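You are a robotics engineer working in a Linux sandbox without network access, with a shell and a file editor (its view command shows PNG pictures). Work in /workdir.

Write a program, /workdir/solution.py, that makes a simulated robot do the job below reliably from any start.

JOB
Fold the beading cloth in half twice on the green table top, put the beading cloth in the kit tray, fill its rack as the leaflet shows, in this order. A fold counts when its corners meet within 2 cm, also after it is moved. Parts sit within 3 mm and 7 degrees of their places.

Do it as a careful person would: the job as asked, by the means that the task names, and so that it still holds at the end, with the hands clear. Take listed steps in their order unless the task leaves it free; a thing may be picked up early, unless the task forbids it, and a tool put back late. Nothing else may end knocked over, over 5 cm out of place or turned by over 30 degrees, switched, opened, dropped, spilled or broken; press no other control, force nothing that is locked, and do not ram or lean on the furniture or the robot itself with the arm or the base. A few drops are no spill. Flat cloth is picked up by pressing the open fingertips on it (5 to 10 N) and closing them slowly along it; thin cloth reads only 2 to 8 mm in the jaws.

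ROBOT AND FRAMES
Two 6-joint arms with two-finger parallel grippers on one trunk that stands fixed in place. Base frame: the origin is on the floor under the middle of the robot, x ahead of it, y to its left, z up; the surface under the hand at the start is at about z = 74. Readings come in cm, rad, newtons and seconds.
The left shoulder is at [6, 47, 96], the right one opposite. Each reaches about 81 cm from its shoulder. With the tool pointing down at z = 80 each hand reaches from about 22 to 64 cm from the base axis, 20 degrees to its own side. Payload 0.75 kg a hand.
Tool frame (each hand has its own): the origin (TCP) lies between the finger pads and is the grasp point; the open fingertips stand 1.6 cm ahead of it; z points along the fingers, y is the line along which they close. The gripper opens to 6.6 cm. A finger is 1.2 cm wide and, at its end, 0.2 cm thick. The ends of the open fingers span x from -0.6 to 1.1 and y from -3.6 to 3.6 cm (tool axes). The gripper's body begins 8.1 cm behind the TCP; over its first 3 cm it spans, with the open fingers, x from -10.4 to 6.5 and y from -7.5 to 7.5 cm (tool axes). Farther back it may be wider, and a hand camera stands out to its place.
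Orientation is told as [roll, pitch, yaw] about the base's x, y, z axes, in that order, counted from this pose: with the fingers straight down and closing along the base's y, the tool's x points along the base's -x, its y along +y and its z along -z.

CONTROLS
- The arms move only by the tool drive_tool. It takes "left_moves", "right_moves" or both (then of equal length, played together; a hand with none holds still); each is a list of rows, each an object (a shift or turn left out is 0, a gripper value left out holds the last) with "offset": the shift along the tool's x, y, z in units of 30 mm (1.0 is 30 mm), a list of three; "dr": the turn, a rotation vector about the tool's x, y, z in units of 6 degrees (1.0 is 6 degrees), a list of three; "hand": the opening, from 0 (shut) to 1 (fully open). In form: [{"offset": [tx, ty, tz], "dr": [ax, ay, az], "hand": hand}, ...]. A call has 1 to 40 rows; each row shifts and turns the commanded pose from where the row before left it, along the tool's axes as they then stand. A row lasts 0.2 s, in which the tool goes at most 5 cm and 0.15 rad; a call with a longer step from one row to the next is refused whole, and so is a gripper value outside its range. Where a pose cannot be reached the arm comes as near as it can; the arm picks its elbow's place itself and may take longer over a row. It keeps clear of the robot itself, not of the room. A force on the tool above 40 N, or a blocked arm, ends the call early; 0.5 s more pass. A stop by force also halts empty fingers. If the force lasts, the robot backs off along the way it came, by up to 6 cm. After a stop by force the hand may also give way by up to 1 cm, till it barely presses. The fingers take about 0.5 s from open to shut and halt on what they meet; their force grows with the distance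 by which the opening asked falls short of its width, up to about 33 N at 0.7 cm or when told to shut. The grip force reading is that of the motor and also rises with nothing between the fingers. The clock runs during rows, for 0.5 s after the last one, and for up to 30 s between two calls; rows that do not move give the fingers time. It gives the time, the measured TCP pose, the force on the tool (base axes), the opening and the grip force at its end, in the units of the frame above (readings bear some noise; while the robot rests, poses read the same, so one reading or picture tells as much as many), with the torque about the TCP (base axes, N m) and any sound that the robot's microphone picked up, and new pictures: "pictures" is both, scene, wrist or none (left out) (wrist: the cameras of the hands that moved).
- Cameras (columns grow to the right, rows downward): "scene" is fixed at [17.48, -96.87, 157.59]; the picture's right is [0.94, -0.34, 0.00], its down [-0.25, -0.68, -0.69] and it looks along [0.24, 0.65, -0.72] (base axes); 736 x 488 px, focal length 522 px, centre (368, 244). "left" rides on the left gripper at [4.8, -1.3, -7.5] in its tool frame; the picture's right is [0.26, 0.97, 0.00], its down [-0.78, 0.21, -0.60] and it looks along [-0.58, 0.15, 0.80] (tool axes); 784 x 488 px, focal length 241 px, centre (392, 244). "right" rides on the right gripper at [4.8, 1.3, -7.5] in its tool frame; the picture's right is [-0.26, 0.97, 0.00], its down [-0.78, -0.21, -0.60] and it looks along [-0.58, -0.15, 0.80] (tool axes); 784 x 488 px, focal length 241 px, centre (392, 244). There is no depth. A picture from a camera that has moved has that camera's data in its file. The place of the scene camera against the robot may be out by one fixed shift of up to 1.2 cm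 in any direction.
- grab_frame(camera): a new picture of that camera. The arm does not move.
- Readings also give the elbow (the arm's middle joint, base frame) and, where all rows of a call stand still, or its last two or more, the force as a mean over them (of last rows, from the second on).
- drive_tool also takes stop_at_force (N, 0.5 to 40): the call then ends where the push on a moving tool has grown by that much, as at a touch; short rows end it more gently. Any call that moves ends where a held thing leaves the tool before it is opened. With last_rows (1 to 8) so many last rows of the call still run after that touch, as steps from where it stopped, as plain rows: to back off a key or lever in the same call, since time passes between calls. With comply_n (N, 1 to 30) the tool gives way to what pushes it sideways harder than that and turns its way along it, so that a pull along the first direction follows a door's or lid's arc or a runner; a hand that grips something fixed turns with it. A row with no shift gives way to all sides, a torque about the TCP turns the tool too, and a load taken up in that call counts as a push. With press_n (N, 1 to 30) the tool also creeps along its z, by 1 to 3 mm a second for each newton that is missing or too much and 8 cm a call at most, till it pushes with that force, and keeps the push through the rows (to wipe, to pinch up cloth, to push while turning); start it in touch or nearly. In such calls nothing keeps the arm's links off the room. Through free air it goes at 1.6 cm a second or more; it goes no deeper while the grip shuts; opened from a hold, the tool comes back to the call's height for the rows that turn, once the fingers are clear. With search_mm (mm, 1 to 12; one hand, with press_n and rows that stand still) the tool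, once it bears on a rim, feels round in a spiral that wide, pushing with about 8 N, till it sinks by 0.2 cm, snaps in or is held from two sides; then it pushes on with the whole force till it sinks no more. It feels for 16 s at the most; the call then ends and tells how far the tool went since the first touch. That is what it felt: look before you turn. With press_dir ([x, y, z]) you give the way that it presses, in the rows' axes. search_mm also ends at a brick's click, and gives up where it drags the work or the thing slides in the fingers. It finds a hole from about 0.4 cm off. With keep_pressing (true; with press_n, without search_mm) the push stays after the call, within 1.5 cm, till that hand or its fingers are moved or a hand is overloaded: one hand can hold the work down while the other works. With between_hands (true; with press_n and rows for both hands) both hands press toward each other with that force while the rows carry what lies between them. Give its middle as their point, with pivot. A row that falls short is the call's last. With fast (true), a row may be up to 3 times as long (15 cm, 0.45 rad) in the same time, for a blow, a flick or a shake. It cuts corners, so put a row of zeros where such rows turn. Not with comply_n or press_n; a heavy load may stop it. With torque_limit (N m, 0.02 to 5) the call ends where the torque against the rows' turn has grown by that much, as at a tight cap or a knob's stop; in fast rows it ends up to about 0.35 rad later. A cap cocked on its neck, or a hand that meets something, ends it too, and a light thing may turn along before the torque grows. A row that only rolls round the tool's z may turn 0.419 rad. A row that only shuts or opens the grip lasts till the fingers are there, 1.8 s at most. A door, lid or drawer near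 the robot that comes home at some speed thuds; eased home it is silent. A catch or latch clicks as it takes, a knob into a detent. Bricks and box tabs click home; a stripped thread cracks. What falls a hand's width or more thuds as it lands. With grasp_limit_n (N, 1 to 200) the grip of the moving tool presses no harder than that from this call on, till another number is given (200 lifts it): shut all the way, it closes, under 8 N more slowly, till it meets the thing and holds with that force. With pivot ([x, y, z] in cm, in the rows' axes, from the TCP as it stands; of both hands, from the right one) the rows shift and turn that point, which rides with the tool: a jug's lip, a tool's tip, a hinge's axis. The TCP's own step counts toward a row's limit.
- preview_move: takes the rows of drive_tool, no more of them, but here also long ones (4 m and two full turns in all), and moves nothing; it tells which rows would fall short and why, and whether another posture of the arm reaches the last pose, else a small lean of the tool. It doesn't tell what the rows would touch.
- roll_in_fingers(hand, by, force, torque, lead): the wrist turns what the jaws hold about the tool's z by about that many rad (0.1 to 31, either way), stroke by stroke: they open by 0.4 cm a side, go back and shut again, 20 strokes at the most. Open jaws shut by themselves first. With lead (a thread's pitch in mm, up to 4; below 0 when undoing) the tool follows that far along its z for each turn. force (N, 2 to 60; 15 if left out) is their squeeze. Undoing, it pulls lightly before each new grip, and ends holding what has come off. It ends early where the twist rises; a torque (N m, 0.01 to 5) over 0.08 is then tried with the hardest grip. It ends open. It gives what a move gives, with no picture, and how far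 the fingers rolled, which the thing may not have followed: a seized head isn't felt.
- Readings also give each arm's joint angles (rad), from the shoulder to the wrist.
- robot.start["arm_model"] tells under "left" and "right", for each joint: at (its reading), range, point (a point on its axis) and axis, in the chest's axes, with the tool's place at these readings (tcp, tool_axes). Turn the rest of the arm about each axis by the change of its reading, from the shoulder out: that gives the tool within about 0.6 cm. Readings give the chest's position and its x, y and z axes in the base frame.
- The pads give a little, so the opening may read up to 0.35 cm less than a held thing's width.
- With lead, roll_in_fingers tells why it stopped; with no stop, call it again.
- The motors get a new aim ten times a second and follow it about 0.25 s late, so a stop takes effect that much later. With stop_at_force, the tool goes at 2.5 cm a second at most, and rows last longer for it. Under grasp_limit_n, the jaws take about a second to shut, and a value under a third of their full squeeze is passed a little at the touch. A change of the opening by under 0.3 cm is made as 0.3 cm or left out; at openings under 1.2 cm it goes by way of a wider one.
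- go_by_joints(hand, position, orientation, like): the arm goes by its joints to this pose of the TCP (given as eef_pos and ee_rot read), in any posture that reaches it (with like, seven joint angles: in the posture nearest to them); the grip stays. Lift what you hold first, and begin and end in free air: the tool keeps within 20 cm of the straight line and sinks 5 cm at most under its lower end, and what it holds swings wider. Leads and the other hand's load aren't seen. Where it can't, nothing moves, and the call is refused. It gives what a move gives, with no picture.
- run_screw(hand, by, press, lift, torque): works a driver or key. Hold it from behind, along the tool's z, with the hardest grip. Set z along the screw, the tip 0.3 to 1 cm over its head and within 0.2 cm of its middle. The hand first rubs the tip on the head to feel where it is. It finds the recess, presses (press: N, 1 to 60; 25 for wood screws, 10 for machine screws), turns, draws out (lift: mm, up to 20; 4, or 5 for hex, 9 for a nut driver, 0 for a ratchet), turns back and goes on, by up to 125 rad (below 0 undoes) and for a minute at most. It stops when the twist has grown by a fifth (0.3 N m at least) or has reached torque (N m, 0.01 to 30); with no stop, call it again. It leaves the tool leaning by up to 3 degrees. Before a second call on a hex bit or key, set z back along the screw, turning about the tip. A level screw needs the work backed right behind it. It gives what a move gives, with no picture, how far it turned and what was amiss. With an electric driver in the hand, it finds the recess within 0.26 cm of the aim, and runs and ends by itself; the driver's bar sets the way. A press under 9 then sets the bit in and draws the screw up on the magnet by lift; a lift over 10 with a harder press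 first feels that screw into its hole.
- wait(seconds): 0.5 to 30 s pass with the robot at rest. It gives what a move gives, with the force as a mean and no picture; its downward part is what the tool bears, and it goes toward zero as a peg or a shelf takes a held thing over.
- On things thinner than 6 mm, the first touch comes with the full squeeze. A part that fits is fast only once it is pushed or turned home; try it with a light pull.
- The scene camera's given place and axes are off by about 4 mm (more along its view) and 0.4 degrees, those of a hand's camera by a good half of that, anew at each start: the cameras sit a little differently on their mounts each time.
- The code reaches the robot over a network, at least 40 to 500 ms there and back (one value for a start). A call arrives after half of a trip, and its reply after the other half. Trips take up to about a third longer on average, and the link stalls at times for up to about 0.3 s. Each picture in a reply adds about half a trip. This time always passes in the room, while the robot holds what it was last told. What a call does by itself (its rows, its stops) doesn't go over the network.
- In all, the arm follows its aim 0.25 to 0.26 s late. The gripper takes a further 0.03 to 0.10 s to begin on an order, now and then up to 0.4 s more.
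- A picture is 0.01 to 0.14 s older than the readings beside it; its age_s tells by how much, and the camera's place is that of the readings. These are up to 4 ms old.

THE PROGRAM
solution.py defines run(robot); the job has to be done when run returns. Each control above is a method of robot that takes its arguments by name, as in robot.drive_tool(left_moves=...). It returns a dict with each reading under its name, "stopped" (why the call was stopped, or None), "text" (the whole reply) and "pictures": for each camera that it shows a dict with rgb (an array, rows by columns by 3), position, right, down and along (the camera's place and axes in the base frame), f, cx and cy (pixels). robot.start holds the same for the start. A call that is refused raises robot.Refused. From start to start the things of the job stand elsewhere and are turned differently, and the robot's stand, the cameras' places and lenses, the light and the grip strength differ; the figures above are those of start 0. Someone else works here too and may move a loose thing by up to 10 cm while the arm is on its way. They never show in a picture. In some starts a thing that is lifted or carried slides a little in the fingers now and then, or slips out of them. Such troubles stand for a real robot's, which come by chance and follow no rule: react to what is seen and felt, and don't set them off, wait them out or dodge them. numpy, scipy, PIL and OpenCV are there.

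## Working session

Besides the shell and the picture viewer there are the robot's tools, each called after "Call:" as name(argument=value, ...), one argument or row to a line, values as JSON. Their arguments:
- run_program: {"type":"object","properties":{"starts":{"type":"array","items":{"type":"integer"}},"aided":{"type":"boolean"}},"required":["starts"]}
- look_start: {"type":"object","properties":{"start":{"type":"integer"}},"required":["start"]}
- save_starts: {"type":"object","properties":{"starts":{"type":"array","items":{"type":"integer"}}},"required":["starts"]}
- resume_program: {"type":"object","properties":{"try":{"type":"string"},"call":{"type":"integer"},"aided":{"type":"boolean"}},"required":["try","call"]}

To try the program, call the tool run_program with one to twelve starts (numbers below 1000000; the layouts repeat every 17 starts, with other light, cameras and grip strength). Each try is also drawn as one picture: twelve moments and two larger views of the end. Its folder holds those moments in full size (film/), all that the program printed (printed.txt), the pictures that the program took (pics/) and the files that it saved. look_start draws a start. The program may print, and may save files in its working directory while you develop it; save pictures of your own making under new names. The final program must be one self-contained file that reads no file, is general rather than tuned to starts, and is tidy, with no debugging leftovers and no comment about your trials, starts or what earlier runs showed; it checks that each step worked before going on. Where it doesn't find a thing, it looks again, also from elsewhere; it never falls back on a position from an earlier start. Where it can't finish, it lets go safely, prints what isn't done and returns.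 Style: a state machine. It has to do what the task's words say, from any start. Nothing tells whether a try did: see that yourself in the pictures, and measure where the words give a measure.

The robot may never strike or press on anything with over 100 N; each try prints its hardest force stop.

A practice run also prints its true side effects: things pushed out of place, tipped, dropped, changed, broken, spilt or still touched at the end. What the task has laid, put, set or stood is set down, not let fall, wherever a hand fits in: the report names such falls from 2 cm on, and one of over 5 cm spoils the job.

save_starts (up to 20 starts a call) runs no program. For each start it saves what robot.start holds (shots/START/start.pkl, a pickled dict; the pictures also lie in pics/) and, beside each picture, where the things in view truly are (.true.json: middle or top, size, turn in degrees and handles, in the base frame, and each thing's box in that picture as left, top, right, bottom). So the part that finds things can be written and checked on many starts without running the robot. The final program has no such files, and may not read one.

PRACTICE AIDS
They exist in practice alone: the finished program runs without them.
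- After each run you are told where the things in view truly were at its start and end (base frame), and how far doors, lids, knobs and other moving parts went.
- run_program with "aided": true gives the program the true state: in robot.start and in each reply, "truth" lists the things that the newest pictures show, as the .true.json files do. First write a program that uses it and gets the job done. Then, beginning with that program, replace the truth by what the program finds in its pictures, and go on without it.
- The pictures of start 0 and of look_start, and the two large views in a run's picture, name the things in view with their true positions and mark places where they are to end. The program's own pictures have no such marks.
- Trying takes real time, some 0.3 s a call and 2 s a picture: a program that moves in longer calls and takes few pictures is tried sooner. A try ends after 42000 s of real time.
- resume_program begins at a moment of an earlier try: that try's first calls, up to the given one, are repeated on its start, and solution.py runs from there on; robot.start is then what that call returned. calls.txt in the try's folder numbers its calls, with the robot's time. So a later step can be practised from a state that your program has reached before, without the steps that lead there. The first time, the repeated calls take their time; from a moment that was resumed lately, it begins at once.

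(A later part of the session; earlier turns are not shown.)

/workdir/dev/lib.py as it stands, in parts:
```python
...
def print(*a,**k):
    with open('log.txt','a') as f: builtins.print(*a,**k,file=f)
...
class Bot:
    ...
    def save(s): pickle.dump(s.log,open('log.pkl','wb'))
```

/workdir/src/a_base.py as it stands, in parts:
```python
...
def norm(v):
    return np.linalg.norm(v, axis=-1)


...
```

Call:
run_program(
  starts=[0,1,2,3,6,7,10,12,13,14,11,16],
  aided=true,
)

```text
start 0: the program crashed; ended at 81 s after 32 calls; force stops 0; side effects: beading cloth is still touched; picture: runs/018_start0/film.png
truly, at the start (base frame, cm): beading cloth middle [44.0, -3.5, 74.1], its own corners [[25.8, 11.6, 74.1], [28.9, -20.6, 74.1], [61.1, -18.0, 74.1], [58.0, 14.2, 74.1]], 100% lying open; green table top top [54.5, -2.0, 74.0], turned -90.0 degrees; kit tray top [50.0, -35.5, 74.5], turned -90.0 degrees; sample tube middle [43.9, 29.5, 77.2], turned -24.0 degrees; sample tube middle [60.3, 28.6, 77.2], turned 61.0 degrees; sample tube middle [33.1, 22.4, 77.2], turned 148.0 degrees; needle case middle [43.4, 19.3, 77.2], turned -96.0 degrees; thread bobbin middle [27.0, 18.9, 75.1], turned 99.0 degrees; thread bobbin middle [48.9, 23.3, 75.1], turned 152.0 degrees; beeswax cake middle [55.8, 21.7, 75.7], turned -166.0 degrees; kit tray middle [46.0, -35.5, 77.5], turned -90.0 degrees
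truly, at the end (base frame, cm): beading cloth middle [36.2, -6.2, 74.6], its own corners [[28.3, 2.1, 74.2], [27.6, 0.6, 74.4], [28.0, -0.4, 75.1], [29.0, 1.2, 74.1]], 25% lying open; green table top top [54.5, -2.0, 74.0], turned -90.0 degrees; kit tray top [50.0, -35.5, 74.5], turned -90.0 degrees; sample tube middle [43.9, 29.5, 77.2], turned -24.0 degrees; sample tube middle [60.3, 28.6, 77.2], turned 61.0 degrees; sample tube middle [33.1, 22.4, 77.2], turned 148.0 degrees; needle case middle [43.4, 19.3, 77.2], turned -96.0 degrees; thread bobbin middle [27.0, 18.9, 75.1], turned 99.0 degrees; thread bobbin middle [48.9, 23.3, 75.1], turned 152.0 degrees; beeswax cake middle [55.8, 21.7, 75.7], turned -166.0 degrees; kit tray middle [46.0, -35.5, 77.5], turned -90.0 degrees; leaflet middle [74.0, -37.3, 87.3], turned -91.0 degrees
Traceback (most recent call last):
  File "solution.py", line 843, in run
    rig=boot(robot); hem=fold1(rig,V[0],V[1]); Gl=fold2(rig,hem); carry(rig,Gl,V[2])
                                                                  ~~~~~^^^^^^^^^^^^^
  File "solution.py", line 835, in carry
    w=lambda p,z,a,*o:(p+UP*(z+TIP),attitude(a),*o); K=E+ty*17-tx*1.5; a=wrap(heading(K-T)+np.pi/2).clip(-0.6,0.6)
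                                                                         ^^^^^^^^^^^^^^^^^^^^^^^^^^^^^^^
AttributeError: 'float' object has no attribute 'clip'

start 1: the program crashed; ended at 82 s after 34 calls; force stops 0; side effects: beading cloth is still touched; picture: runs/018_start1/film.png
truly, at the start (base frame, cm): beading cloth middle [43.1, -0.8, 74.1], its own corners [[25.3, 14.8, 74.1], [27.6, -17.5, 74.1], [59.9, -15.7, 74.1], [57.5, 16.5, 74.1]], 100% lying open; green table top top [54.5, -2.0, 74.0], turned -90.0 degrees; kit tray top [50.0, -35.5, 74.5], turned -90.0 degrees; sample tube middle [45.4, 28.0, 77.2], turned -21.0 degrees; sample tube middle [46.6, 37.7, 77.2], turned -137.0 degrees; sample tube middle [60.1, 34.9, 77.2], turned 57.0 degrees; needle case middle [29.8, 27.4, 77.2], turned -75.0 degrees; thread bobbin middle [39.8, 34.6, 75.1], turned -140.0 degrees; thread bobbin middle [30.2, 40.5, 75.1], turned 169.0 degrees; beeswax cake middle [35.4, 22.7, 75.7], turned -44.0 degrees; kit tray middle [46.0, -35.5, 77.5], turned -90.0 degrees
truly, at the end (base frame, cm): beading cloth middle [38.0, -4.3, 74.7], its own corners [[31.7, 5.0, 74.1], [31.7, 4.0, 74.7], [33.5, 3.3, 75.5], [32.6, 1.5, 74.1]], 23% lying open; green table top top [54.5, -2.0, 74.0], turned -90.0 degrees; kit tray top [50.0, -35.5, 74.5], turned -90.0 degrees; sample tube middle [46.6, 37.7, 77.2], turned -137.0 degrees; sample tube middle [60.1, 34.9, 77.2], turned 57.0 degrees; needle case middle [29.8, 27.4, 77.2], turned -75.0 degrees; thread bobbin middle [39.8, 34.6, 75.1], turned -140.0 degrees; thread bobbin middle [30.2, 40.5, 75.1], turned 169.0 degrees; beeswax cake middle [35.4, 22.7, 75.7], turned -44.0 degrees; kit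 tray middle [46.0, -35.5, 77.5], turned -90.0 degrees
Traceback (most recent call last):
  File "solution.py", line 843, in run
    rig=boot(robot); hem=fold1(rig,V[0],V[1]); Gl=fold2(rig,hem); carry(rig,Gl,V[2])
                                                                  ~~~~~^^^^^^^^^^^^^
  File "solution.py", line 835, in carry
    w=lambda p,z,a,*o:(p+UP*(z+TIP),attitude(a),*o); K=E+ty*17-tx*1.5; a=wrap(heading(K-T)+np.pi/2).clip(-0.6,0.6)
                                                                         ^^^^^^^^^^^^^^^^^^^^^^^^^^^^^^^
AttributeError: 'float' object has no attribute 'clip'

start 2: the program crashed; ended at 79 s after 33 calls; force stops 0; side effects: beading cloth is still touched; picture: runs/018_start2/film.png
truly, at the start (base frame, cm): beading cloth middle [38.9, 1.9, 74.1], its own corners [[21.8, 18.2, 74.1], [22.9, -14.2, 74.1], [55.2, -13.7, 74.1], [54.1, 18.6, 74.1]], 100% lying open; green table top top [49.5, 3.0, 74.0], turned -90.0 degrees; kit tray top [45.0, -30.5, 74.5], turned -90.0 degrees; sample tube middle [32.9, 26.0, 77.2], turned 72.0 degrees; sample tube middle [52.4, 30.8, 77.2], turned -77.0 degrees; sample tube middle [32.3, 40.4, 77.2], turned -54.0 degrees; needle case middle [37.2, 35.8, 77.2], turned -64.0 degrees; thread bobbin middle [37.5, 29.0, 75.1], turned 85.0 degrees; thread bobbin middle [44.9, 41.6, 75.1], turned 65.0 degrees; beeswax cake middle [36.6, 55.4, 75.7], turned 62.0 degrees; kit tray middle [41.0, -30.5, 77.5], turned -90.0 degrees
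truly, at the end (base frame, cm): beading cloth middle [36.4, -5.0, 74.6], its own corners [[27.9, 2.7, 74.2], [34.3, -1.8, 74.3], [28.7, 0.8, 75.7], [28.7, 1.8, 74.1]], 23% lying open; green table top top [49.5, 3.0, 74.0], turned -90.0 degrees; kit tray top [45.0, -30.5, 74.5], turned -90.0 degrees; sample tube middle [32.9, 26.0, 77.2], turned 72.0 degrees; sample tube middle [52.4, 30.8, 77.2], turned -77.0 degrees; sample tube middle [32.3, 40.4, 77.2], turned -54.0 degrees; needle case middle [37.2, 35.8, 77.2], turned -64.0 degrees; thread bobbin middle [37.5, 29.0, 75.1], turned 85.0 degrees; thread bobbin middle [44.9, 41.6, 75.1], turned 65.0 degrees; beeswax cake middle [36.6, 55.4, 75.7], turned 62.0 degrees; kit tray middle [41.0, -30.5, 77.5], turned -90.0 degrees; leaflet middle [69.4, -31.2, 87.3], turned -91.0 degrees
Traceback (most recent call last):
  File "solution.py", line 843, in run
    rig=boot(robot); hem=fold1(rig,V[0],V[1]); Gl=fold2(rig,hem); carry(rig,Gl,V[2])
                                                                  ~~~~~^^^^^^^^^^^^^
  File "solution.py", line 835, in carry
    w=lambda p,z,a,*o:(p+UP*(z+TIP),attitude(a),*o); K=E+ty*17-tx*1.5; a=wrap(heading(K-T)+np.pi/2).clip(-0.6,0.6)
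                                                                         ^^^^^^^^^^^^^^^^^^^^^^^^^^^^^^^
AttributeError: 'float' object has no attribute 'clip'

start 3: the program crashed; ended at 81 s after 33 calls; force stops 0; side effects: beading cloth is still touched; picture: runs/018_start3/film.png
truly, at the start (base frame, cm): beading cloth middle [45.4, -3.2, 74.1], its own corners [[26.7, 11.4, 74.1], [30.9, -20.7, 74.1], [63.0, -17.2, 74.1], [58.8, 14.9, 74.1]], 100% lying open; green table top top [54.5, -2.0, 74.0], turned -90.0 degrees; kit tray top [50.0, -35.5, 74.5], turned -90.0 degrees; sample tube middle [42.2, 32.1, 77.2], turned 40.0 degrees; sample tube middle [35.0, 19.2, 77.2], turned -174.0 degrees; sample tube middle [40.8, 19.1, 77.2], turned 44.0 degrees; needle case middle [33.6, 35.0, 77.2], turned -117.0 degrees; thread bobbin middle [35.0, 44.6, 75.1], turned 138.0 degrees; thread bobbin middle [48.4, 41.5, 75.1], turned -67.0 degrees; beeswax cake middle [30.6, 26.5, 75.7], turned -24.0 degrees; kit tray middle [46.0, -35.5, 77.5], turned -90.0 degrees
truly, at the end (base frame, cm): beading cloth middle [37.0, -5.6, 74.6], its own corners [[29.0, 2.4, 74.3], [29.0, 1.6, 74.4], [29.4, 0.5, 74.6], [29.3, 1.6, 74.1]], 24% lying open; green table top top [54.5, -2.0, 74.0], turned -90.0 degrees; kit tray top [50.0, -35.5, 74.5], turned -90.0 degrees; sample tube middle [42.2, 32.1, 77.2], turned 40.0 degrees; sample tube middle [35.0, 19.2, 77.2], turned -174.0 degrees; sample tube middle [40.8, 19.1, 77.2], turned 44.0 degrees; needle case middle [33.6, 35.0, 77.2], turned -117.0 degrees; thread bobbin middle [35.0, 44.6, 75.1], turned 138.0 degrees; beeswax cake middle [30.6, 26.5, 75.7], turned -24.0 degrees; kit tray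 middle [46.0, -35.5, 77.5], turned -90.0 degrees
Traceback (most recent call last):
  File "solution.py", line 843, in run
    rig=boot(robot); hem=fold1(rig,V[0],V[1]); Gl=fold2(rig,hem); carry(rig,Gl,V[2])
                                                                  ~~~~~^^^^^^^^^^^^^
  File "solution.py", line 835, in carry
    w=lambda p,z,a,*o:(p+UP*(z+TIP),attitude(a),*o); K=E+ty*17-tx*1.5; a=wrap(heading(K-T)+np.pi/2).clip(-0.6,0.6)
                                                                         ^^^^^^^^^^^^^^^^^^^^^^^^^^^^^^^
AttributeError: 'float' object has no attribute 'clip'

start 6: the program crashed; ended at 84 s after 35 calls; force stops 0; side effects: beading cloth is still touched; picture: runs/018_start6/film.png
truly, at the start (base frame, cm): beading cloth middle [49.6, 0.8, 74.1], its own corners [[32.3, 16.8, 74.1], [33.8, -15.5, 74.1], [66.1, -14.5, 74.1], [64.5, 17.7, 74.1]], 100% lying open; green table top top [59.5, 3.0, 74.0], turned -90.0 degrees; kit tray top [55.0, -30.5, 74.5], turned -90.0 degrees; sample tube middle [60.6, 35.7, 77.2], turned -172.0 degrees; sample tube middle [32.8, 32.9, 77.2], turned -83.0 degrees; sample tube middle [41.4, 51.8, 77.2], turned -52.0 degrees; needle case middle [38.1, 35.2, 77.2], turned -90.0 degrees; thread bobbin middle [56.8, 44.3, 75.1], turned 25.0 degrees; thread bobbin middle [52.5, 27.3, 75.1], turned -8.0 degrees; beeswax cake middle [34.6, 40.2, 75.7], turned -114.0 degrees; kit tray middle [51.0, -30.5, 77.5], turned -90.0 degrees
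truly, at the end (base frame, cm): beading cloth middle [36.4, -3.2, 74.7], its own corners [[28.5, 3.3, 74.2], [28.1, 4.2, 75.9], [28.9, -0.6, 75.0], [27.4, 1.5, 72.0]], 28% lying open; green table top top [59.5, 3.0, 74.0], turned -90.0 degrees; kit tray top [55.0, -30.5, 74.5], turned -90.0 degrees; sample tube middle [60.6, 35.7, 77.2], turned -172.0 degrees; sample tube middle [32.8, 32.9, 77.2], turned -83.0 degrees; sample tube middle [41.4, 51.8, 77.2], turned -52.0 degrees; needle case middle [38.1, 35.2, 77.2], turned -90.0 degrees; thread bobbin middle [56.8, 44.3, 75.1], turned 25.0 degrees; thread bobbin middle [52.5, 27.3, 75.1], turned -8.0 degrees; beeswax cake middle [34.6, 40.2, 75.7], turned -114.0 degrees; kit tray middle [51.0, -30.5, 77.5], turned -90.0 degrees
Traceback (most recent call last):
  File "solution.py", line 843, in run
    rig=boot(robot); hem=fold1(rig,V[0],V[1]); Gl=fold2(rig,hem); carry(rig,Gl,V[2])
                                                                  ~~~~~^^^^^^^^^^^^^
  File "solution.py", line 835, in carry
    w=lambda p,z,a,*o:(p+UP*(z+TIP),attitude(a),*o); K=E+ty*17-tx*1.5; a=wrap(heading(K-T)+np.pi/2).clip(-0.6,0.6)
                                                                         ^^^^^^^^^^^^^^^^^^^^^^^^^^^^^^^
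AttributeError: 'float' object has no attribute 'clip'

start 7: the program crashed; ended at 79 s after 32 calls; force stops 0; side effects: beading cloth is still touched; picture: runs/018_start7/film.png
truly, at the start (base frame, cm): beading cloth middle [46.6, -0.1, 74.1], its own corners [[28.6, 15.4, 74.1], [31.2, -16.9, 74.1], [63.5, -14.9, 74.1], [60.9, 17.3, 74.1]], 100% lying open; green table top top [54.5, -2.0, 74.0], turned -90.0 degrees; kit tray top [50.0, -35.5, 74.5], turned -90.0 degrees; sample tube middle [40.7, 50.4, 77.2], turned -14.0 degrees; sample tube middle [37.3, 21.2, 77.2], turned -54.0 degrees; sample tube middle [32.3, 37.8, 77.2], turned -124.0 degrees; needle case middle [42.7, 29.5, 77.2], turned -59.0 degrees; thread bobbin middle [55.3, 24.5, 75.1], turned -157.0 degrees; thread bobbin middle [45.2, 18.4, 75.1], turned -110.0 degrees; beeswax cake middle [29.3, 24.5, 75.7], turned 165.0 degrees
truly, at the end (base frame, cm): beading cloth middle [36.3, -5.1, 74.5], its own corners [[28.4, 3.7, 74.2], [28.0, 1.7, 74.5], [29.8, 0.4, 74.6], [28.8, 2.8, 74.1]], 27% lying open; green table top top [54.5, -2.0, 74.0], turned -90.0 degrees; kit tray top [50.0, -35.5, 74.5], turned -90.0 degrees; sample tube middle [40.7, 50.4, 77.2], turned -14.0 degrees; sample tube middle [37.3, 21.2, 77.2], turned -54.0 degrees; sample tube middle [32.3, 37.8, 77.2], turned -124.0 degrees; needle case middle [42.7, 29.5, 77.2], turned -59.0 degrees; thread bobbin middle [55.3, 24.5, 75.1], turned -157.0 degrees; thread bobbin middle [45.2, 18.4, 75.1], turned -110.0 degrees; beeswax cake middle [29.3, 24.5, 75.7], turned 165.0 degrees; kit tray middle [46.0, -35.5, 77.5], turned -90.0 degrees
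Traceback (most recent call last):
  File "solution.py", line 843, in run
    rig=boot(robot); hem=fold1(rig,V[0],V[1]); Gl=fold2(rig,hem); carry(rig,Gl,V[2])
                                                                  ~~~~~^^^^^^^^^^^^^
  File "solution.py", line 835, in carry
    w=lambda p,z,a,*o:(p+UP*(z+TIP),attitude(a),*o); K=E+ty*17-tx*1.5; a=wrap(heading(K-T)+np.pi/2).clip(-0.6,0.6)
                                                                         ^^^^^^^^^^^^^^^^^^^^^^^^^^^^^^^
AttributeError: 'float' object has no attribute 'clip'

start 10: the program crashed; ended at 93 s after 39 calls; force stops 0; side effects: beading cloth is still touched; picture: runs/018_start10/film.png
truly, at the start (base frame, cm): beading cloth middle [51.6, 9.9, 74.1], its own corners [[33.6, 25.4, 74.1], [36.2, -6.9, 74.1], [68.5, -4.9, 74.1], [65.9, 27.3, 74.1]], 100% lying open; green table top top [59.5, 8.0, 74.0], turned -90.0 degrees; kit tray top [55.0, -25.5, 74.5], turned -90.0 degrees; sample tube middle [44.2, 35.5, 77.2], turned 123.0 degrees; sample tube middle [41.8, 28.5, 77.2], turned 164.0 degrees; sample tube middle [56.7, 31.7, 77.2], turned -134.0 degrees; needle case middle [33.1, 35.3, 77.2], turned -56.0 degrees; thread bobbin middle [35.2, 27.9, 75.1], turned 140.0 degrees; thread bobbin middle [59.7, 55.6, 75.1], turned 47.0 degrees; beeswax cake middle [36.7, 45.4, 75.7], turned -88.0 degrees; kit tray middle [51.0, -25.5, 77.5], turned -90.0 degrees
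truly, at the end (base frame, cm): beading cloth middle [37.6, 0.6, 74.6], its own corners [[29.3, 8.2, 74.3], [29.3, 7.7, 74.5], [29.8, 6.7, 74.8], [29.7, 7.3, 74.1]], 25% lying open; green table top top [59.5, 8.0, 74.0], turned -90.0 degrees; kit tray top [55.0, -25.5, 74.5], turned -90.0 degrees; sample tube middle [44.2, 35.5, 77.2], turned 123.0 degrees; sample tube middle [41.8, 28.5, 77.2], turned 164.0 degrees; sample tube middle [56.7, 31.7, 77.2], turned -134.0 degrees; needle case middle [33.1, 35.3, 77.2], turned -56.0 degrees; thread bobbin middle [35.2, 27.9, 75.1], turned 140.0 degrees; thread bobbin middle [59.7, 55.6, 75.1], turned 47.0 degrees; beeswax cake middle [36.7, 45.4, 75.7], turned -88.0 degrees; kit tray middle [51.0, -25.5, 77.5], turned -90.0 degrees
Traceback (most recent call last):
  File "solution.py", line 843, in run
    rig=boot(robot); hem=fold1(rig,V[0],V[1]); Gl=fold2(rig,hem); carry(rig,Gl,V[2])
                                                                  ~~~~~^^^^^^^^^^^^^
  File "solution.py", line 835, in carry
    w=lambda p,z,a,*o:(p+UP*(z+TIP),attitude(a),*o); K=E+ty*17-tx*1.5; a=wrap(heading(K-T)+np.pi/2).clip(-0.6,0.6)
                                                                         ^^^^^^^^^^^^^^^^^^^^^^^^^^^^^^^
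AttributeError: 'float' object has no attribute 'clip'

start 12: the program crashed; ended at 83 s after 31 calls; force stops 0; side effects: beading cloth is still touched; picture: runs/018_start12/film.png
truly, at the start (base frame, cm): beading cloth middle [38.5, -6.9, 74.1], its own corners [[20.7, 8.8, 74.1], [22.9, -23.5, 74.1], [55.2, -21.9, 74.1], [53.0, 10.3, 74.1]], 100% lying open; green table top top [49.5, -7.0, 74.0], turned -90.0 degrees; sample tube middle [52.0, 35.1, 77.2], turned 145.0 degrees; sample tube middle [37.5, 31.7, 77.2], turned -78.0 degrees; sample tube middle [56.3, 22.1, 77.2], turned -84.0 degrees; needle case middle [26.5, 13.1, 77.2], turned -75.0 degrees; thread bobbin middle [36.5, 18.6, 75.1], turned 109.0 degrees; thread bobbin middle [37.9, 14.0, 75.1], turned 4.0 degrees; beeswax cake middle [45.7, 24.8, 75.7], turned 29.0 degrees; kit tray middle [41.0, -40.5, 77.5], turned -90.0 degrees
truly, at the end (base frame, cm): beading cloth middle [36.9, -5.7, 74.7], its own corners [[29.7, 3.8, 74.1], [29.9, 1.8, 75.0], [31.6, 0.5, 76.4], [35.3, -3.1, 74.1]], 27% lying open; green table top top [49.5, -7.0, 74.0], turned -90.0 degrees; kit tray top [45.0, -40.5, 74.5], turned -90.0 degrees; sample tube middle [37.5, 31.7, 77.2], turned -78.0 degrees; sample tube middle [56.3, 22.1, 77.2], turned -84.0 degrees; needle case middle [26.5, 13.1, 77.2], turned -75.0 degrees; thread bobbin middle [36.5, 18.6, 75.1], turned 109.0 degrees; thread bobbin middle [37.9, 14.0, 75.1], turned 4.0 degrees; beeswax cake middle [45.7, 24.8, 75.7], turned 29.0 degrees; kit tray middle [41.0, -40.5, 77.5], turned -90.0 degrees; leaflet middle [69.3, -39.0, 87.3], turned -91.0 degrees
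Traceback (most recent call last):
  File "solution.py", line 843, in run
    rig=boot(robot); hem=fold1(rig,V[0],V[1]); Gl=fold2(rig,hem); carry(rig,Gl,V[2])
                                                                  ~~~~~^^^^^^^^^^^^^
  File "solution.py", line 835, in carry
    w=lambda p,z,a,*o:(p+UP*(z+TIP),attitude(a),*o); K=E+ty*17-tx*1.5; a=wrap(heading(K-T)+np.pi/2).clip(-0.6,0.6)
                                                                         ^^^^^^^^^^^^^^^^^^^^^^^^^^^^^^^
AttributeError: 'float' object has no attribute 'clip'

start 13: the program crashed; ended at 86 s after 34 calls; force stops 0; side effects: beading cloth is still touched; picture: runs/018_start13/film.png
truly, at the start (base frame, cm): beading cloth middle [46.6, 9.9, 74.1], its own corners [[28.6, 25.4, 74.1], [31.2, -6.9, 74.1], [63.5, -4.9, 74.1], [60.9, 27.3, 74.1]], 100% lying open; green table top top [54.5, 8.0, 74.0], turned -90.0 degrees; kit tray top [50.0, -25.5, 74.5], turned -90.0 degrees; sample tube middle [63.4, 32.3, 77.2], turned -65.0 degrees; sample tube middle [36.7, 34.4, 77.2], turned 143.0 degrees; sample tube middle [28.7, 40.2, 77.2], turned -104.0 degrees; needle case middle [35.3, 43.7, 77.2], turned -66.0 degrees; thread bobbin middle [43.2, 38.9, 75.1], turned -78.0 degrees; beeswax cake middle [59.2, 39.1, 75.7], turned -39.0 degrees; kit tray middle [46.0, -25.5, 77.5], turned -90.0 degrees
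truly, at the end (base frame, cm): beading cloth middle [36.4, 1.1, 74.6], its own corners [[28.8, 9.9, 74.2], [28.3, 9.1, 74.4], [30.1, 6.8, 75.2], [29.3, 8.8, 74.1]], 27% lying open; kit tray top [50.0, -25.5, 74.5], turned -90.0 degrees; sample tube middle [63.4, 32.3, 77.2], turned -65.0 degrees; sample tube middle [36.7, 34.4, 77.2], turned 143.0 degrees; sample tube middle [28.7, 40.2, 77.2], turned -104.0 degrees; needle case middle [35.3, 43.7, 77.2], turned -66.0 degrees; thread bobbin middle [43.2, 38.9, 75.1], turned -78.0 degrees; thread bobbin middle [30.2, 34.4, 75.1], turned 158.0 degrees; beeswax cake middle [59.2, 39.1, 75.7], turned -39.0 degrees; kit tray middle [46.0, -25.5, 77.5], turned -90.0 degrees
Traceback (most recent call last):
  File "solution.py", line 843, in run
    rig=boot(robot); hem=fold1(rig,V[0],V[1]); Gl=fold2(rig,hem); carry(rig,Gl,V[2])
                                                                  ~~~~~^^^^^^^^^^^^^
  File "solution.py", line 835, in carry
    w=lambda p,z,a,*o:(p+UP*(z+TIP),attitude(a),*o); K=E+ty*17-tx*1.5; a=wrap(heading(K-T)+np.pi/2).clip(-0.6,0.6)
                                                                         ^^^^^^^^^^^^^^^^^^^^^^^^^^^^^^^
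AttributeError: 'float' object has no attribute 'clip'

start 14: the program crashed; ended at 89 s after 33 calls; force stops 0; side effects: beading cloth is still touched; picture: runs/018_start14/film.png
truly, at the start (base frame, cm): beading cloth middle [44.4, 4.0, 74.1], its own corners [[26.0, 18.9, 74.1], [29.6, -13.3, 74.1], [61.8, -10.2, 74.1], [58.1, 21.9, 74.1]], 100% lying open; green table top top [54.5, 3.0, 74.0], turned -90.0 degrees; kit tray top [50.0, -30.5, 74.5], turned -90.0 degrees; sample tube middle [50.7, 27.8, 77.2], turned 141.0 degrees; sample tube middle [29.4, 45.4, 77.2], turned 98.0 degrees; sample tube middle [34.8, 40.0, 77.2], turned -113.0 degrees; needle case middle [32.0, 23.4, 77.2], turned -117.0 degrees; thread bobbin middle [44.7, 44.1, 75.1], turned -136.0 degrees; thread bobbin middle [50.5, 37.8, 75.1], turned 80.0 degrees; beeswax cake middle [37.8, 28.7, 75.7], turned 38.0 degrees; kit tray middle [46.0, -30.5, 77.5], turned -90.0 degrees
truly, at the end (base frame, cm): beading cloth middle [36.3, -5.3, 74.6], its own corners [[28.1, 2.8, 74.2], [27.3, 0.9, 74.3], [27.9, 0.2, 74.9], [28.9, 1.9, 74.1]], 26% lying open; kit tray top [50.0, -30.5, 74.5], turned -90.0 degrees; sample tube middle [50.7, 27.8, 77.2], turned 141.0 degrees; sample tube middle [29.4, 45.4, 77.2], turned 98.0 degrees; sample tube middle [34.8, 40.0, 77.2], turned -113.0 degrees; needle case middle [32.0, 23.4, 77.2], turned -117.0 degrees; thread bobbin middle [44.7, 44.1, 75.1], turned -136.0 degrees; thread bobbin middle [50.5, 37.8, 75.1], turned 80.0 degrees; beeswax cake middle [37.8, 28.7, 75.7], turned 38.0 degrees; kit tray middle [46.0, -30.5, 77.5], turned -90.0 degrees; leaflet middle [74.7, -32.8, 87.3], turned -90.0 degrees
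Traceback (most recent call last):
  File "solution.py", line 843, in run
    rig=boot(robot); hem=fold1(rig,V[0],V[1]); Gl=fold2(rig,hem); carry(rig,Gl,V[2])
                                                                  ~~~~~^^^^^^^^^^^^^
  File "solution.py", line 835, in carry
    w=lambda p,z,a,*o:(p+UP*(z+TIP),attitude(a),*o); K=E+ty*17-tx*1.5; a=wrap(heading(K-T)+np.pi/2).clip(-0.6,0.6)
                                                                         ^^^^^^^^^^^^^^^^^^^^^^^^^^^^^^^
AttributeError: 'float' object has no attribute 'clip'

start 11: the program crashed; ended at 80 s after 34 calls; force stops 0; side effects: beading cloth is still touched; picture: runs/018_start11/film.png
truly, at the start (base frame, cm): beading cloth middle [49.6, 0.0, 74.1], its own corners [[32.2, 16.0, 74.1], [33.8, -16.3, 74.1], [66.1, -15.3, 74.1], [64.5, 16.9, 74.1]], 100% lying open; green table top top [59.5, -2.0, 74.0], turned -90.0 degrees; kit tray top [55.0, -35.5, 74.5], turned -90.0 degrees; sample tube middle [58.2, 32.4, 77.2], turned -90.0 degrees; sample tube middle [47.4, 26.0, 77.2], turned 60.0 degrees; sample tube middle [41.1, 42.5, 77.2], turned -151.0 degrees; needle case middle [42.4, 28.0, 77.2], turned -74.0 degrees; thread bobbin middle [36.5, 36.3, 75.1], turned 29.0 degrees; thread bobbin middle [63.4, 44.1, 75.1], turned 97.0 degrees; beeswax cake middle [38.1, 26.0, 75.7], turned -96.0 degrees; kit tray middle [51.0, -35.5, 77.5], turned -90.0 degrees
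truly, at the end (base frame, cm): beading cloth middle [38.0, -5.2, 74.6], its own corners [[30.3, 3.2, 74.2], [30.1, 2.3, 74.5], [30.4, 0.7, 74.7], [30.7, 2.4, 74.1]], 24% lying open; green table top top [59.5, -2.0, 74.0], turned -90.0 degrees; kit tray top [55.0, -35.5, 74.5], turned -90.0 degrees; sample tube middle [58.2, 32.4, 77.2], turned -90.0 degrees; sample tube middle [41.1, 42.5, 77.2], turned -151.0 degrees; needle case middle [42.4, 28.0, 77.2], turned -74.0 degrees; thread bobbin middle [36.5, 36.3, 75.1], turned 29.0 degrees; thread bobbin middle [63.4, 44.1, 75.1], turned 97.0 degrees; beeswax cake middle [38.1, 26.0, 75.7], turned -96.0 degrees; kit tray middle [51.0, -35.5, 77.5], turned -90.0 degrees
Traceback (most recent call last):
  File "solution.py", line 843, in run
    rig=boot(robot); hem=fold1(rig,V[0],V[1]); Gl=fold2(rig,hem); carry(rig,Gl,V[2])
                                                                  ~~~~~^^^^^^^^^^^^^
  File "solution.py", line 835, in carry
    w=lambda p,z,a,*o:(p+UP*(z+TIP),attitude(a),*o); K=E+ty*17-tx*1.5; a=wrap(heading(K-T)+np.pi/2).clip(-0.6,0.6)
                                                                         ^^^^^^^^^^^^^^^^^^^^^^^^^^^^^^^
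AttributeError: 'float' object has no attribute 'clip'

start 16: the program crashed; ended at 77 s after 32 calls; force stops 0; side effects: beading cloth is still touched; picture: runs/018_start16/film.png
truly, at the start (base frame, cm): beading cloth middle [40.2, 5.6, 74.1], its own corners [[23.6, 22.4, 74.1], [23.6, -9.9, 74.1], [55.9, -10.5, 74.1], [55.9, 21.8, 74.1]], 100% lying open; green table top top [49.5, 3.0, 74.0], turned -90.0 degrees; kit tray top [45.0, -30.5, 74.5], turned -90.0 degrees; sample tube middle [30.8, 23.7, 77.2], turned -73.0 degrees; sample tube middle [32.5, 41.9, 77.2], turned 15.0 degrees; sample tube middle [29.0, 32.2, 77.2], turned 11.0 degrees; needle case middle [26.1, 36.3, 77.2], turned -105.0 degrees; thread bobbin middle [46.3, 28.8, 75.1], turned 165.0 degrees; thread bobbin middle [49.0, 47.4, 75.1], turned 49.0 degrees; beeswax cake middle [37.5, 50.8, 75.7], turned -109.0 degrees; kit tray middle [41.0, -30.5, 77.5], turned -90.0 degrees
truly, at the end (base frame, cm): beading cloth middle [36.3, -4.6, 74.6], its own corners [[28.4, 4.0, 74.2], [27.7, 2.7, 74.4], [29.6, 0.9, 75.0], [29.1, 3.1, 74.1]], 27% lying open; kit tray top [45.0, -30.5, 74.5], turned -90.0 degrees; sample tube middle [30.8, 23.7, 77.2], turned -73.0 degrees; sample tube middle [32.5, 41.9, 77.2], turned 15.0 degrees; sample tube middle [29.0, 32.2, 77.2], turned 11.0 degrees; needle case middle [26.1, 36.3, 77.2], turned -105.0 degrees; thread bobbin middle [46.3, 28.8, 75.1], turned 165.0 degrees; thread bobbin middle [49.0, 47.4, 75.1], turned 49.0 degrees; beeswax cake middle [37.5, 50.8, 75.7], turned -109.0 degrees; kit tray middle [41.0, -30.5, 77.5], turned -90.0 degrees; leaflet middle [69.9, -32.0, 87.3], turned -90.0 degrees
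Traceback (most recent call last):
  File "solution.py", line 843, in run
    rig=boot(robot); hem=fold1(rig,V[0],V[1]); Gl=fold2(rig,hem); carry(rig,Gl,V[2])
                                                                  ~~~~~^^^^^^^^^^^^^
  File "solution.py", line 835, in carry
    w=lambda p,z,a,*o:(p+UP*(z+TIP),attitude(a),*o); K=E+ty*17-tx*1.5; a=wrap(heading(K-T)+np.pi/2).clip(-0.6,0.6)
                                                                         ^^^^^^^^^^^^^^^^^^^^^^^^^^^^^^^
AttributeError: 'float' object has no attribute 'clip'
```

```bash
cd /workdir; cat > summ.py <<'E'
import sys,glob,re,ast,numpy as np
np.set_printoptions(precision=1,suppress=True,linewidth=200)
n=sys.argv[1]; tags=sys.argv[2:]
for d in sorted(glob.glob(f'/workdir/runs/{n}_*'),key=lambda s:int(s.split('start')[-1].split('_')[0])):
    L=open(d+'/log.txt').read().splitlines()
    print(d.split('/')[-1],*[l[8:] for l in L if l.startswith('VARIANT')], [l for l in L if 'USING' in l or 'CRASH' in l] or '')
    for l in L:
        m=re.match(r'(.*) TRUE (\[\[.*\]\]) (\S+) (\S+)',l)
        if m and m[1] in tags:
            c=np.array(ast.literal_eval(m[2])); P=[np.linalg.norm(c[a]-c[b]) for a,b in((0,3),(1,2),(0,1),(3,2),(0,2),(1,3))]
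            if P[2]>20: print(f'   {m[1]:8s} A-D',c[0]-c[3],'B-C',c[1]-c[2],'z',c[:,2]-74,'top',m[3])
            else: print(f'   {m[1]:8s} A-D',(c[0]-c[3])[:2],'B-C',(c[1]-c[2])[:2],'e',((c[1]+c[2]-c[0]-c[3])/2)[:2],'max %.1f'%max(P),'top',m[3],'A',c[0,:2])
E
python3 summ.py 018 FOLD1 FOLD2 STROKED pinch3
```

```text
018_start0 8 (1.1, True, 2.0) ['USING TRUTH']
   FOLD1    A-D [-0.7  0.9  0.1] B-C [-0.6  0.9  0.1] z [0.2 0.2 0.1 0.1] top 75.5
   FOLD2    A-D [-0.7  0.9] B-C [-0.6  0.3] e [-0.8 -1.1] max 1.9 top 76.1 A [28.2  3. ]
   STROKED  A-D [-0.7  0.9] B-C [-0.6  0.3] e [-0.8 -1.1] max 1.9 top 76.1 A [28.2  3. ]
   pinch3   A-D [-0.7  0.9] B-C [-0.4  1. ] e [-0.8 -1.6] max 2.7 top 78.4 A [28.3  2.1]
018_start1 11 (2.8, True, 4.0) ['USING TRUTH']
   FOLD1    A-D [-0.6  3.7  0. ] B-C [-0.7  1.9  0.1] z [0.1 0.2 0.1 0.1] top 76.1
   FOLD2    A-D [-0.9  3.6] B-C [-2.   0.5] e [0.2 0.2] max 3.7 top 77.4 A [31.6  5.6]
   STROKED  A-D [-0.9  3.6] B-C [-2.   0.4] e [0.2 0.3] max 3.7 top 77.4 A [31.6  5.6]
   pinch3   A-D [-0.9  3.5] B-C [-1.8  0.7] e [0.4 0.4] max 3.6 top 77.3 A [31.7  5. ]
018_start2 5 (1.8, False, 2.0) ['USING TRUTH']
   FOLD1    A-D [-0.8  0.9  0.1] B-C [-0.6  0.7  0.1] z [0.2 0.2 0.1 0.1] top 75.6
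   FOLD2    A-D [-0.8  0.9] B-C [ 5.5 -2.8] e [ 3.2 -3. ] max 7.9 top 77.1 A [27.8  3.5]
   STROKED  A-D [-0.8  0.9] B-C [ 5.5 -2.7] e [ 3.2 -3. ] max 7.9 top 77.1 A [27.8  3.5]
   pinch3   A-D [-0.8  0.9] B-C [ 5.6 -2.6] e [ 3.2 -2.8] max 7.8 top 78.7 A [27.9  2.7]
018_start3 4 (1.1, True, 2.0) ['USING TRUTH']
   FOLD1    A-D [-0.3  0.8  0.2] B-C [-0.4  0.8  0.2] z [0.3 0.3 0.1 0.1] top 75.5
   FOLD2    A-D [-0.3  0.9] B-C [-0.6  0.7] e [ 0.2 -0.8] max 1.8 top 76.2 A [28.8  3.2]
   STROKED  A-D [-0.3  0.9] B-C [-0.6  0.7] e [ 0.2 -0.8] max 1.8 top 76.2 A [28.8  3.2]
   pinch3   A-D [-0.3  0.8] B-C [-0.4  1.1] e [ 0.  -0.9] max 2.0 top 77.5 A [29.   2.4]
018_start6 7 (2.8, True, 4.0) ['USING TRUTH']
   FOLD1    A-D [3.7 2.3 0. ] B-C [-0.4  2.5  0.2] z [0.1 0.3 0.1 0.1] top 76.5
   FOLD2    A-D [1.7 1.4] B-C [0.4 3.7] e [ 1.  -0.4] max 5.4 top 78.0 A [29.3  3.4]
   STROKED  A-D [0.9 1.8] B-C [-0.2  3.4] e [0.1 0.2] max 4.8 top 77.8 A [28.4  3.4]
   pinch3   A-D [1.1 1.8] B-C [-0.8  4.8] e [ 0.6 -0.6] max 4.9 top 77.8 A [28.5  3.3]
018_start7 2 (1.1, False, 4.0) ['USING TRUTH']
   FOLD1    A-D [-0.4  0.9  0.2] B-C [-0.5  0.9  0.1] z [0.3 0.2 0.1 0.1] top 75.5
   FOLD2    A-D [-0.4  0.9] B-C [-0.3  0.2] e [-0.3 -1.6] max 2.3 top 76.2 A [28.1  3.2]
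   STROKED  A-D [-0.4  0.9] B-C [-0.3  0.2] e [-0.3 -1.6] max 2.3 top 76.2 A [28.1  3.2]
   pinch3   A-D [-0.4  0.9] B-C [-1.8  1.3] e [ 0.3 -2.2] max 3.6 top 77.8 A [28.4  3.7]
018_start10 0 (1.1, True, 2.0) ['USING TRUTH']
   FOLD1    A-D [-0.2  0.9  0.1] B-C [-0.4  0.9  0.2] z [0.2 0.3 0.1 0.1] top 75.5
   FOLD2    A-D [-0.3  0.9] B-C [-0.4  0.8] e [ 0.1 -0.5] max 1.5 top 76.9 A [29.4  9.3]
   STROKED  A-D [-0.3  0.9] B-C [-0.4  0.8] e [ 0.1 -0.5] max 1.5 top 76.8 A [29.4  9.3]
   pinch3   A-D [-0.4  0.9] B-C [-0.5  1. ] e [ 0.1 -0.5] max 1.7 top 78.0 A [29.3  8.2]
018_start11 9 (1.8, False, 2.0) ['USING TRUTH']
   FOLD1    A-D [-0.4  0.8  0.1] B-C [-0.3  0.8  0.1] z [0.2 0.2 0.1 0.1] top 75.5
   FOLD2    A-D [-0.4  0.8] B-C [-0.7  0.7] e [ 0.1 -0.8] max 1.8 top 75.9 A [30.   4.1]
   STROKED  A-D [-0.4  0.8] B-C [-0.6  0.7] e [ 0.  -0.8] max 1.8 top 75.9 A [30.   4.1]
   pinch3   A-D [-0.4  0.8] B-C [-0.3  1.6] e [-0.2 -1.3] max 2.6 top 77.3 A [30.3  3.2]
018_start12 3 (2.8, True, 4.0) ['USING TRUTH']
   FOLD1    A-D [-5.3  7.   0. ] B-C [-0.7  1.4  0.2] z [0.1 0.3 0.1 0.1] top 76.2
   FOLD2    A-D [-5.4  7.1] B-C [-1.7  0.5] e [-1.7  1.5] max 8.9 top 76.8 A [29.9  4. ]
   STROKED  A-D [-5.5  7.1] B-C [-1.6  0.5] e [-1.8  1.5] max 9.0 top 76.6 A [29.8  4. ]
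   pinch3   A-D [-5.6  6.9] B-C [-1.7  1.3] e [-1.7  0.8] max 8.9 top 78.0 A [29.7  3.8]
018_start13 6 (1.1, False, 4.0) ['USING TRUTH']
   FOLD1    A-D [-0.4  1.2  0.1] B-C [-0.8  1.   0.1] z [0.2 0.2 0.1 0.1] top 75.6
   FOLD2    A-D [-0.6  1.1] B-C [-1.2  0.7] e [-0.1 -0.6] max 1.8 top 76.2 A [28.3  9.3]
   STROKED  A-D [-0.6  1.1] B-C [-1.2  0.7] e [-0.1 -0.6] max 1.8 top 76.2 A [28.3  9.3]
   pinch3   A-D [-0.5  1.1] B-C [-1.8  2.3] e [ 0.2 -1.4] max 3.5 top 77.5 A [28.8  9.9]
018_start14 1 (1.8, False, 2.0) ['USING TRUTH']
   FOLD1    A-D [-0.7  0.9  0.1] B-C [-0.7  0.8  0.1] z [0.2 0.2 0.1 0.1] top 75.6
   FOLD2    A-D [-0.8  0.8] B-C [-0.6  0.3] e [-0.8 -1.5] max 2.1 top 76.0 A [27.9  3.4]
   STROKED  A-D [-0.8  0.8] B-C [-0.6  0.3] e [-0.8 -1.5] max 2.1 top 76.0 A [27.9  3.4]
   pinch3   A-D [-0.8  0.9] B-C [-0.6  0.7] e [-0.9 -1.8] max 2.7 top 78.5 A [28.1  2.8]
018_start16 10 (1.1, False, 4.0) ['USING TRUTH']
   FOLD1    A-D [-0.6  0.9  0.1] B-C [-0.8  0.7  0.1] z [0.2 0.2 0.1 0.1] top 75.6
   FOLD2    A-D [-0.6  0.9] B-C [-1.2  0.8] e [-0.4 -1.3] max 2.3 top 77.0 A [28.3  4. ]
   STROKED  A-D [-0.6  0.9] B-C [-1.2  0.8] e [-0.4 -1.3] max 2.3 top 76.2 A [28.3  4. ]
   pinch3   A-D [-0.7  0.9] B-C [-1.9  1.8] e [-0.1 -1.8] max 3.4 top 77.5 A [28.4  4. ]
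```

```bash
cd /workdir; grep -hE "ownA|top2" runs/018_start{0,3,10}/log.txt | cut -c1-200; python3 - <<'E'
import glob
from PIL import Image
ds=['runs/018_start0','runs/018_start2','runs/018_start10']
W=Image.new('RGB',(523*3,326*4))
for i,d in enumerate(ds):
    S=sorted(glob.glob(d+'/pics/*_scene.png')); S=[s[:-10] for s in S][-5:]
    for k,s in enumerate([S[1]+'_right.png',S[2]+'_right.png',S[4]+'_right.png']):
        W.paste(Image.open(s).resize((523,326)),(i*523,k*326))
    W.paste(Image.open(S[1]+'_scene.png').crop((180,110,440,272)).resize((523,326),Image.LANCZOS),(i*523,3*326))
W.save('/workdir/v/a.png')
E
```

```text
top2 TRUE [[28.2, 2.9, 74.2], [31.6, -21.7, 87.6], [32.5, -21.8, 87.4], [28.9, 2.0, 74.1]] 89.1 0.36
ownA [ 33.65   2.2   28.8  -30.5   33.77 -30.5   44.52   2.73] [False  True  True  True] expected [29.04  1.05 74.  ]
top2 TRUE [[28.8, 3.2, 74.3], [35.4, -22.0, 84.8], [35.8, -22.0, 84.8], [29.1, 2.3, 74.1]] 88.8 0.38
ownA [ 28.7  -17.    37.1  -28.4   61.25 -23.6   44.6    3.1 ] [False False False False] expected [29.    1.07 74.  ]
top2 TRUE [[29.5, 8.9, 74.2], [35.0, -16.5, 85.3], [35.6, -15.8, 84.7], [29.8, 8.0, 74.1]] 88.3 0.39
ownA [ 35.5    8.17  34.16 -22.43  54.55 -16.88  45.62   9.03] [False  True False  True] expected [30.64  6.68 74.  ]
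```

View /workdir/v/a.png

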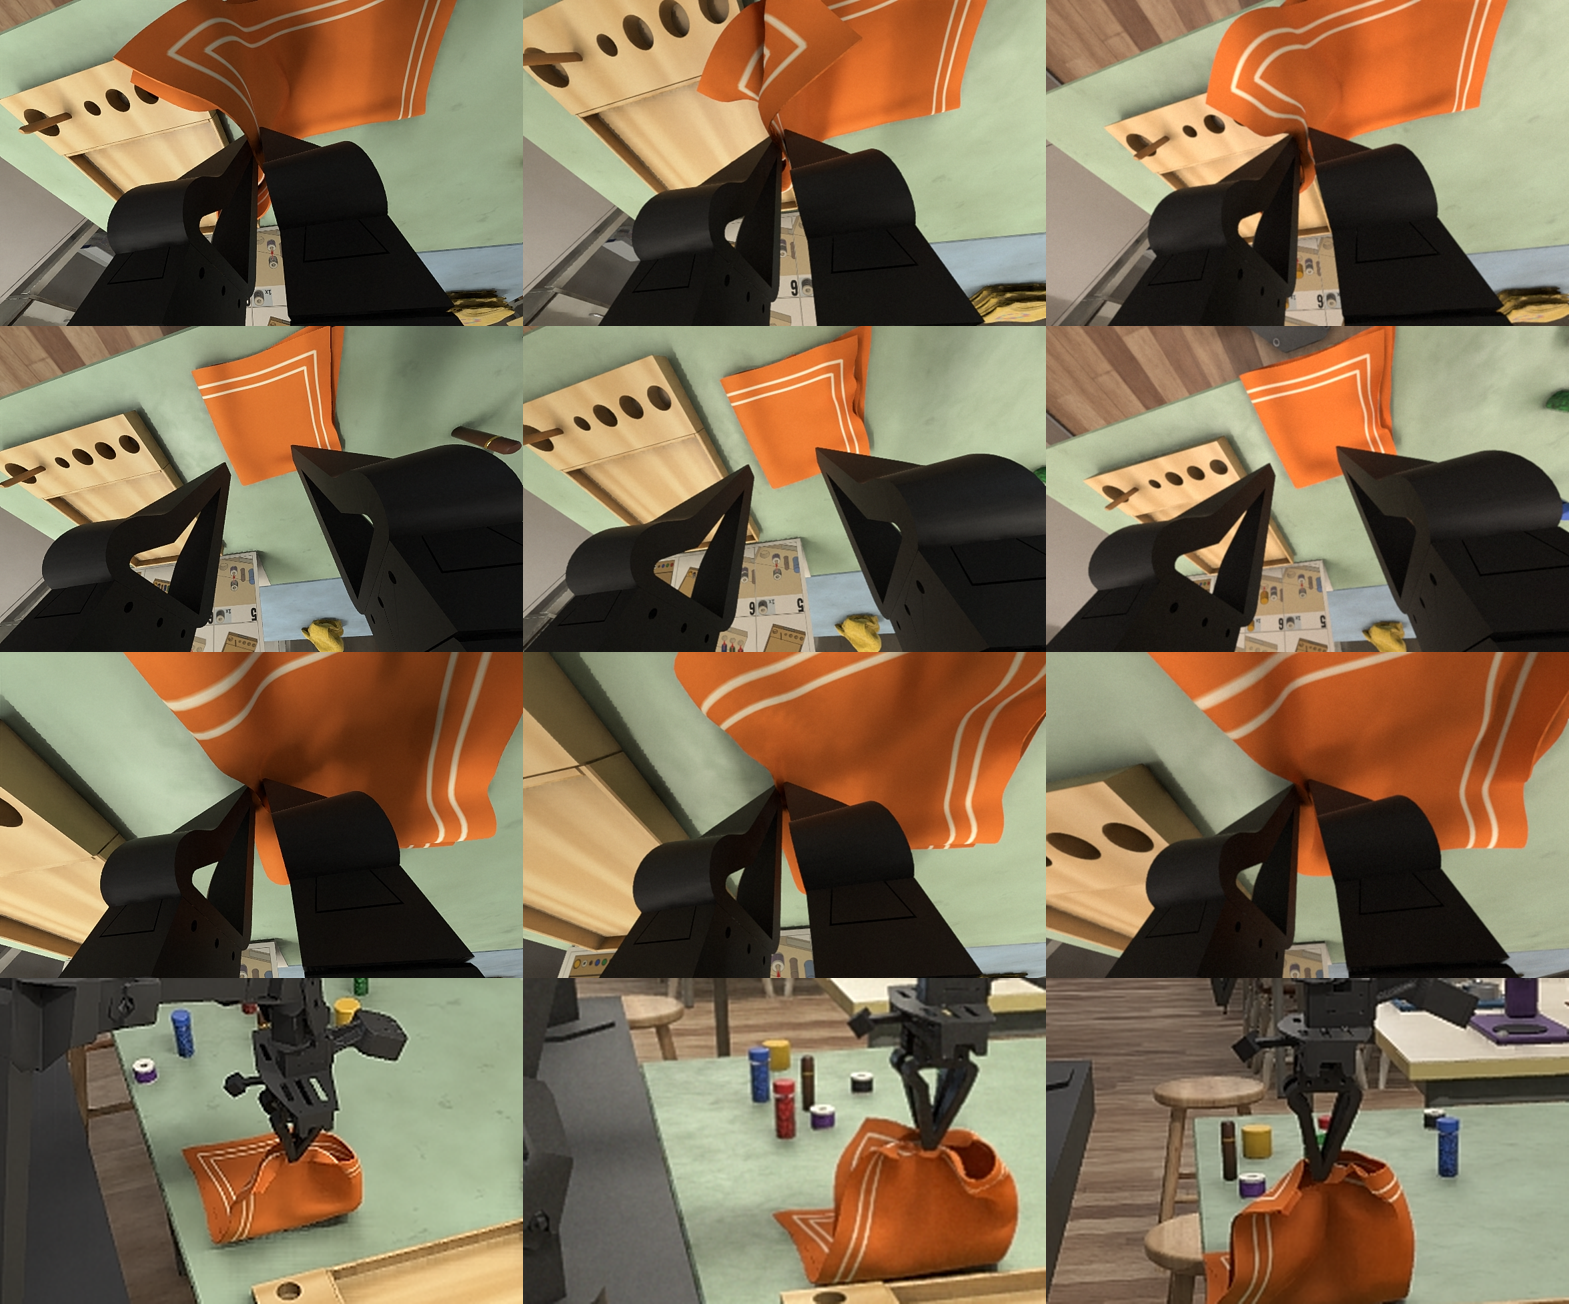

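```bash
cd /workdir; python3 - <<'E'
import glob,re,ast,numpy as np
np.set_printoptions(precision=1,suppress=True,linewidth=200)
from PIL import Image
W=Image.new('RGB',(523*3,250*3))
for i,s in enumerate((0,2,3,7,10,11,13,14,16)):
    d=f'runs/018_start{s}'; L=open(d+'/log.txt').read().splitlines(); T={}
    for k,l in enumerate(L):
        m=re.match(r'(.*) TRUE (\[\[.*\]\]) (\S+) (\S+)',l)
        if m: T[m[1]]=np.array(ast.literal_eval(m[2])); T[m[1]+'l']=L[k-1]
    tp=np.array(re.search(r'\[ *([-\d. ]+)\] ',T['pinch2l'].split(' r ')[1])[1].split(),float); tp[2]=74
    print(s,'pre B',T['FOLD1'][1]-tp,'C',T['FOLD1'][2]-tp,'| B',T['pinch2'][1]-tp,'C',T['pinch2'][2]-tp,'dA',(T['pinch2'][0]-T['FOLD1'][0])[:2],re.search(r'o\S+ g\S+',T['pinch2l'])[0])
    S=[x[:-10] for x in sorted(glob.glob(d+'/pics/*_scene.png'))][-5]
    W.paste(Image.open(S+'_right.png').crop((0,0,784,375)).resize((523,250)),(i%3*523,i//3*250))
W.save('v/a.png')
E
```

```text
0 pre B [-8.4 -1.5  0.2] C [-7.8 -2.4  0.1] | B [-7.6 -2.6  2.7] C [-6.5 -3.5  0.8] dA [ 0.  -1.6] o0.34 g8.6
2 pre B [-8.2 -2.2  0.2] C [-7.6 -2.9  0.1] | B [-5.6 -2.1  4.8] C [-4.5 -3.4  2. ] dA [-0.3 -1.5] o0.78 g22.3
3 pre B [-7.9 -1.9  0.3] C [-7.5 -2.7  0.1] | B [-6.1 -3.2  1.2] C [-5.7 -3.7  0.6] dA [ 0.  -1.3] o0.78 g21.3
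7 pre B [-8.4 -1.7  0.2] C [-7.9 -2.6  0.1] | B [-7.4 -2.7  2. ] C [-6.8 -3.6  0.1] dA [ 0.  -1.2] o1.06 g22.1
10 pre B [-8.5 -1.3  0.3] C [-8.1 -2.2  0.1] | B [-6.5 -2.2  3.7] C [-5.8 -3.1  2.1] dA [-0.3 -1.5] o0.7 g18.6
11 pre B [-8.2 -1.5  0.2] C [-7.9 -2.3  0.1] | B [-6.4 -3.   2.5] C [-6.1 -3.6  1.2] dA [-0.2 -1.7] o0.86 g14.6
13 pre B [-8.6 -1.2  0.2] C [-7.8 -2.2  0.1] | B [-6.8 -1.8  4.1] C [-5.8 -3.1  1.2] dA [-0.2 -1.6] o0.76 g21.5
14 pre B [-8.4 -1.8  0.2] C [-7.7 -2.6  0.1] | B [-7.3 -2.5  2.8] C [-6.1 -3.5  1.1] dA [-0.1 -1.4] o0.32 g7.7
16 pre B [-8.6 -2.1  0.2] C [-7.8 -2.8  0.1] | B [-7.2 -3.1  2.6] C [-5.8 -3.7  1.7] dA [ 0.  -1.5] o0.81 g20.0
```

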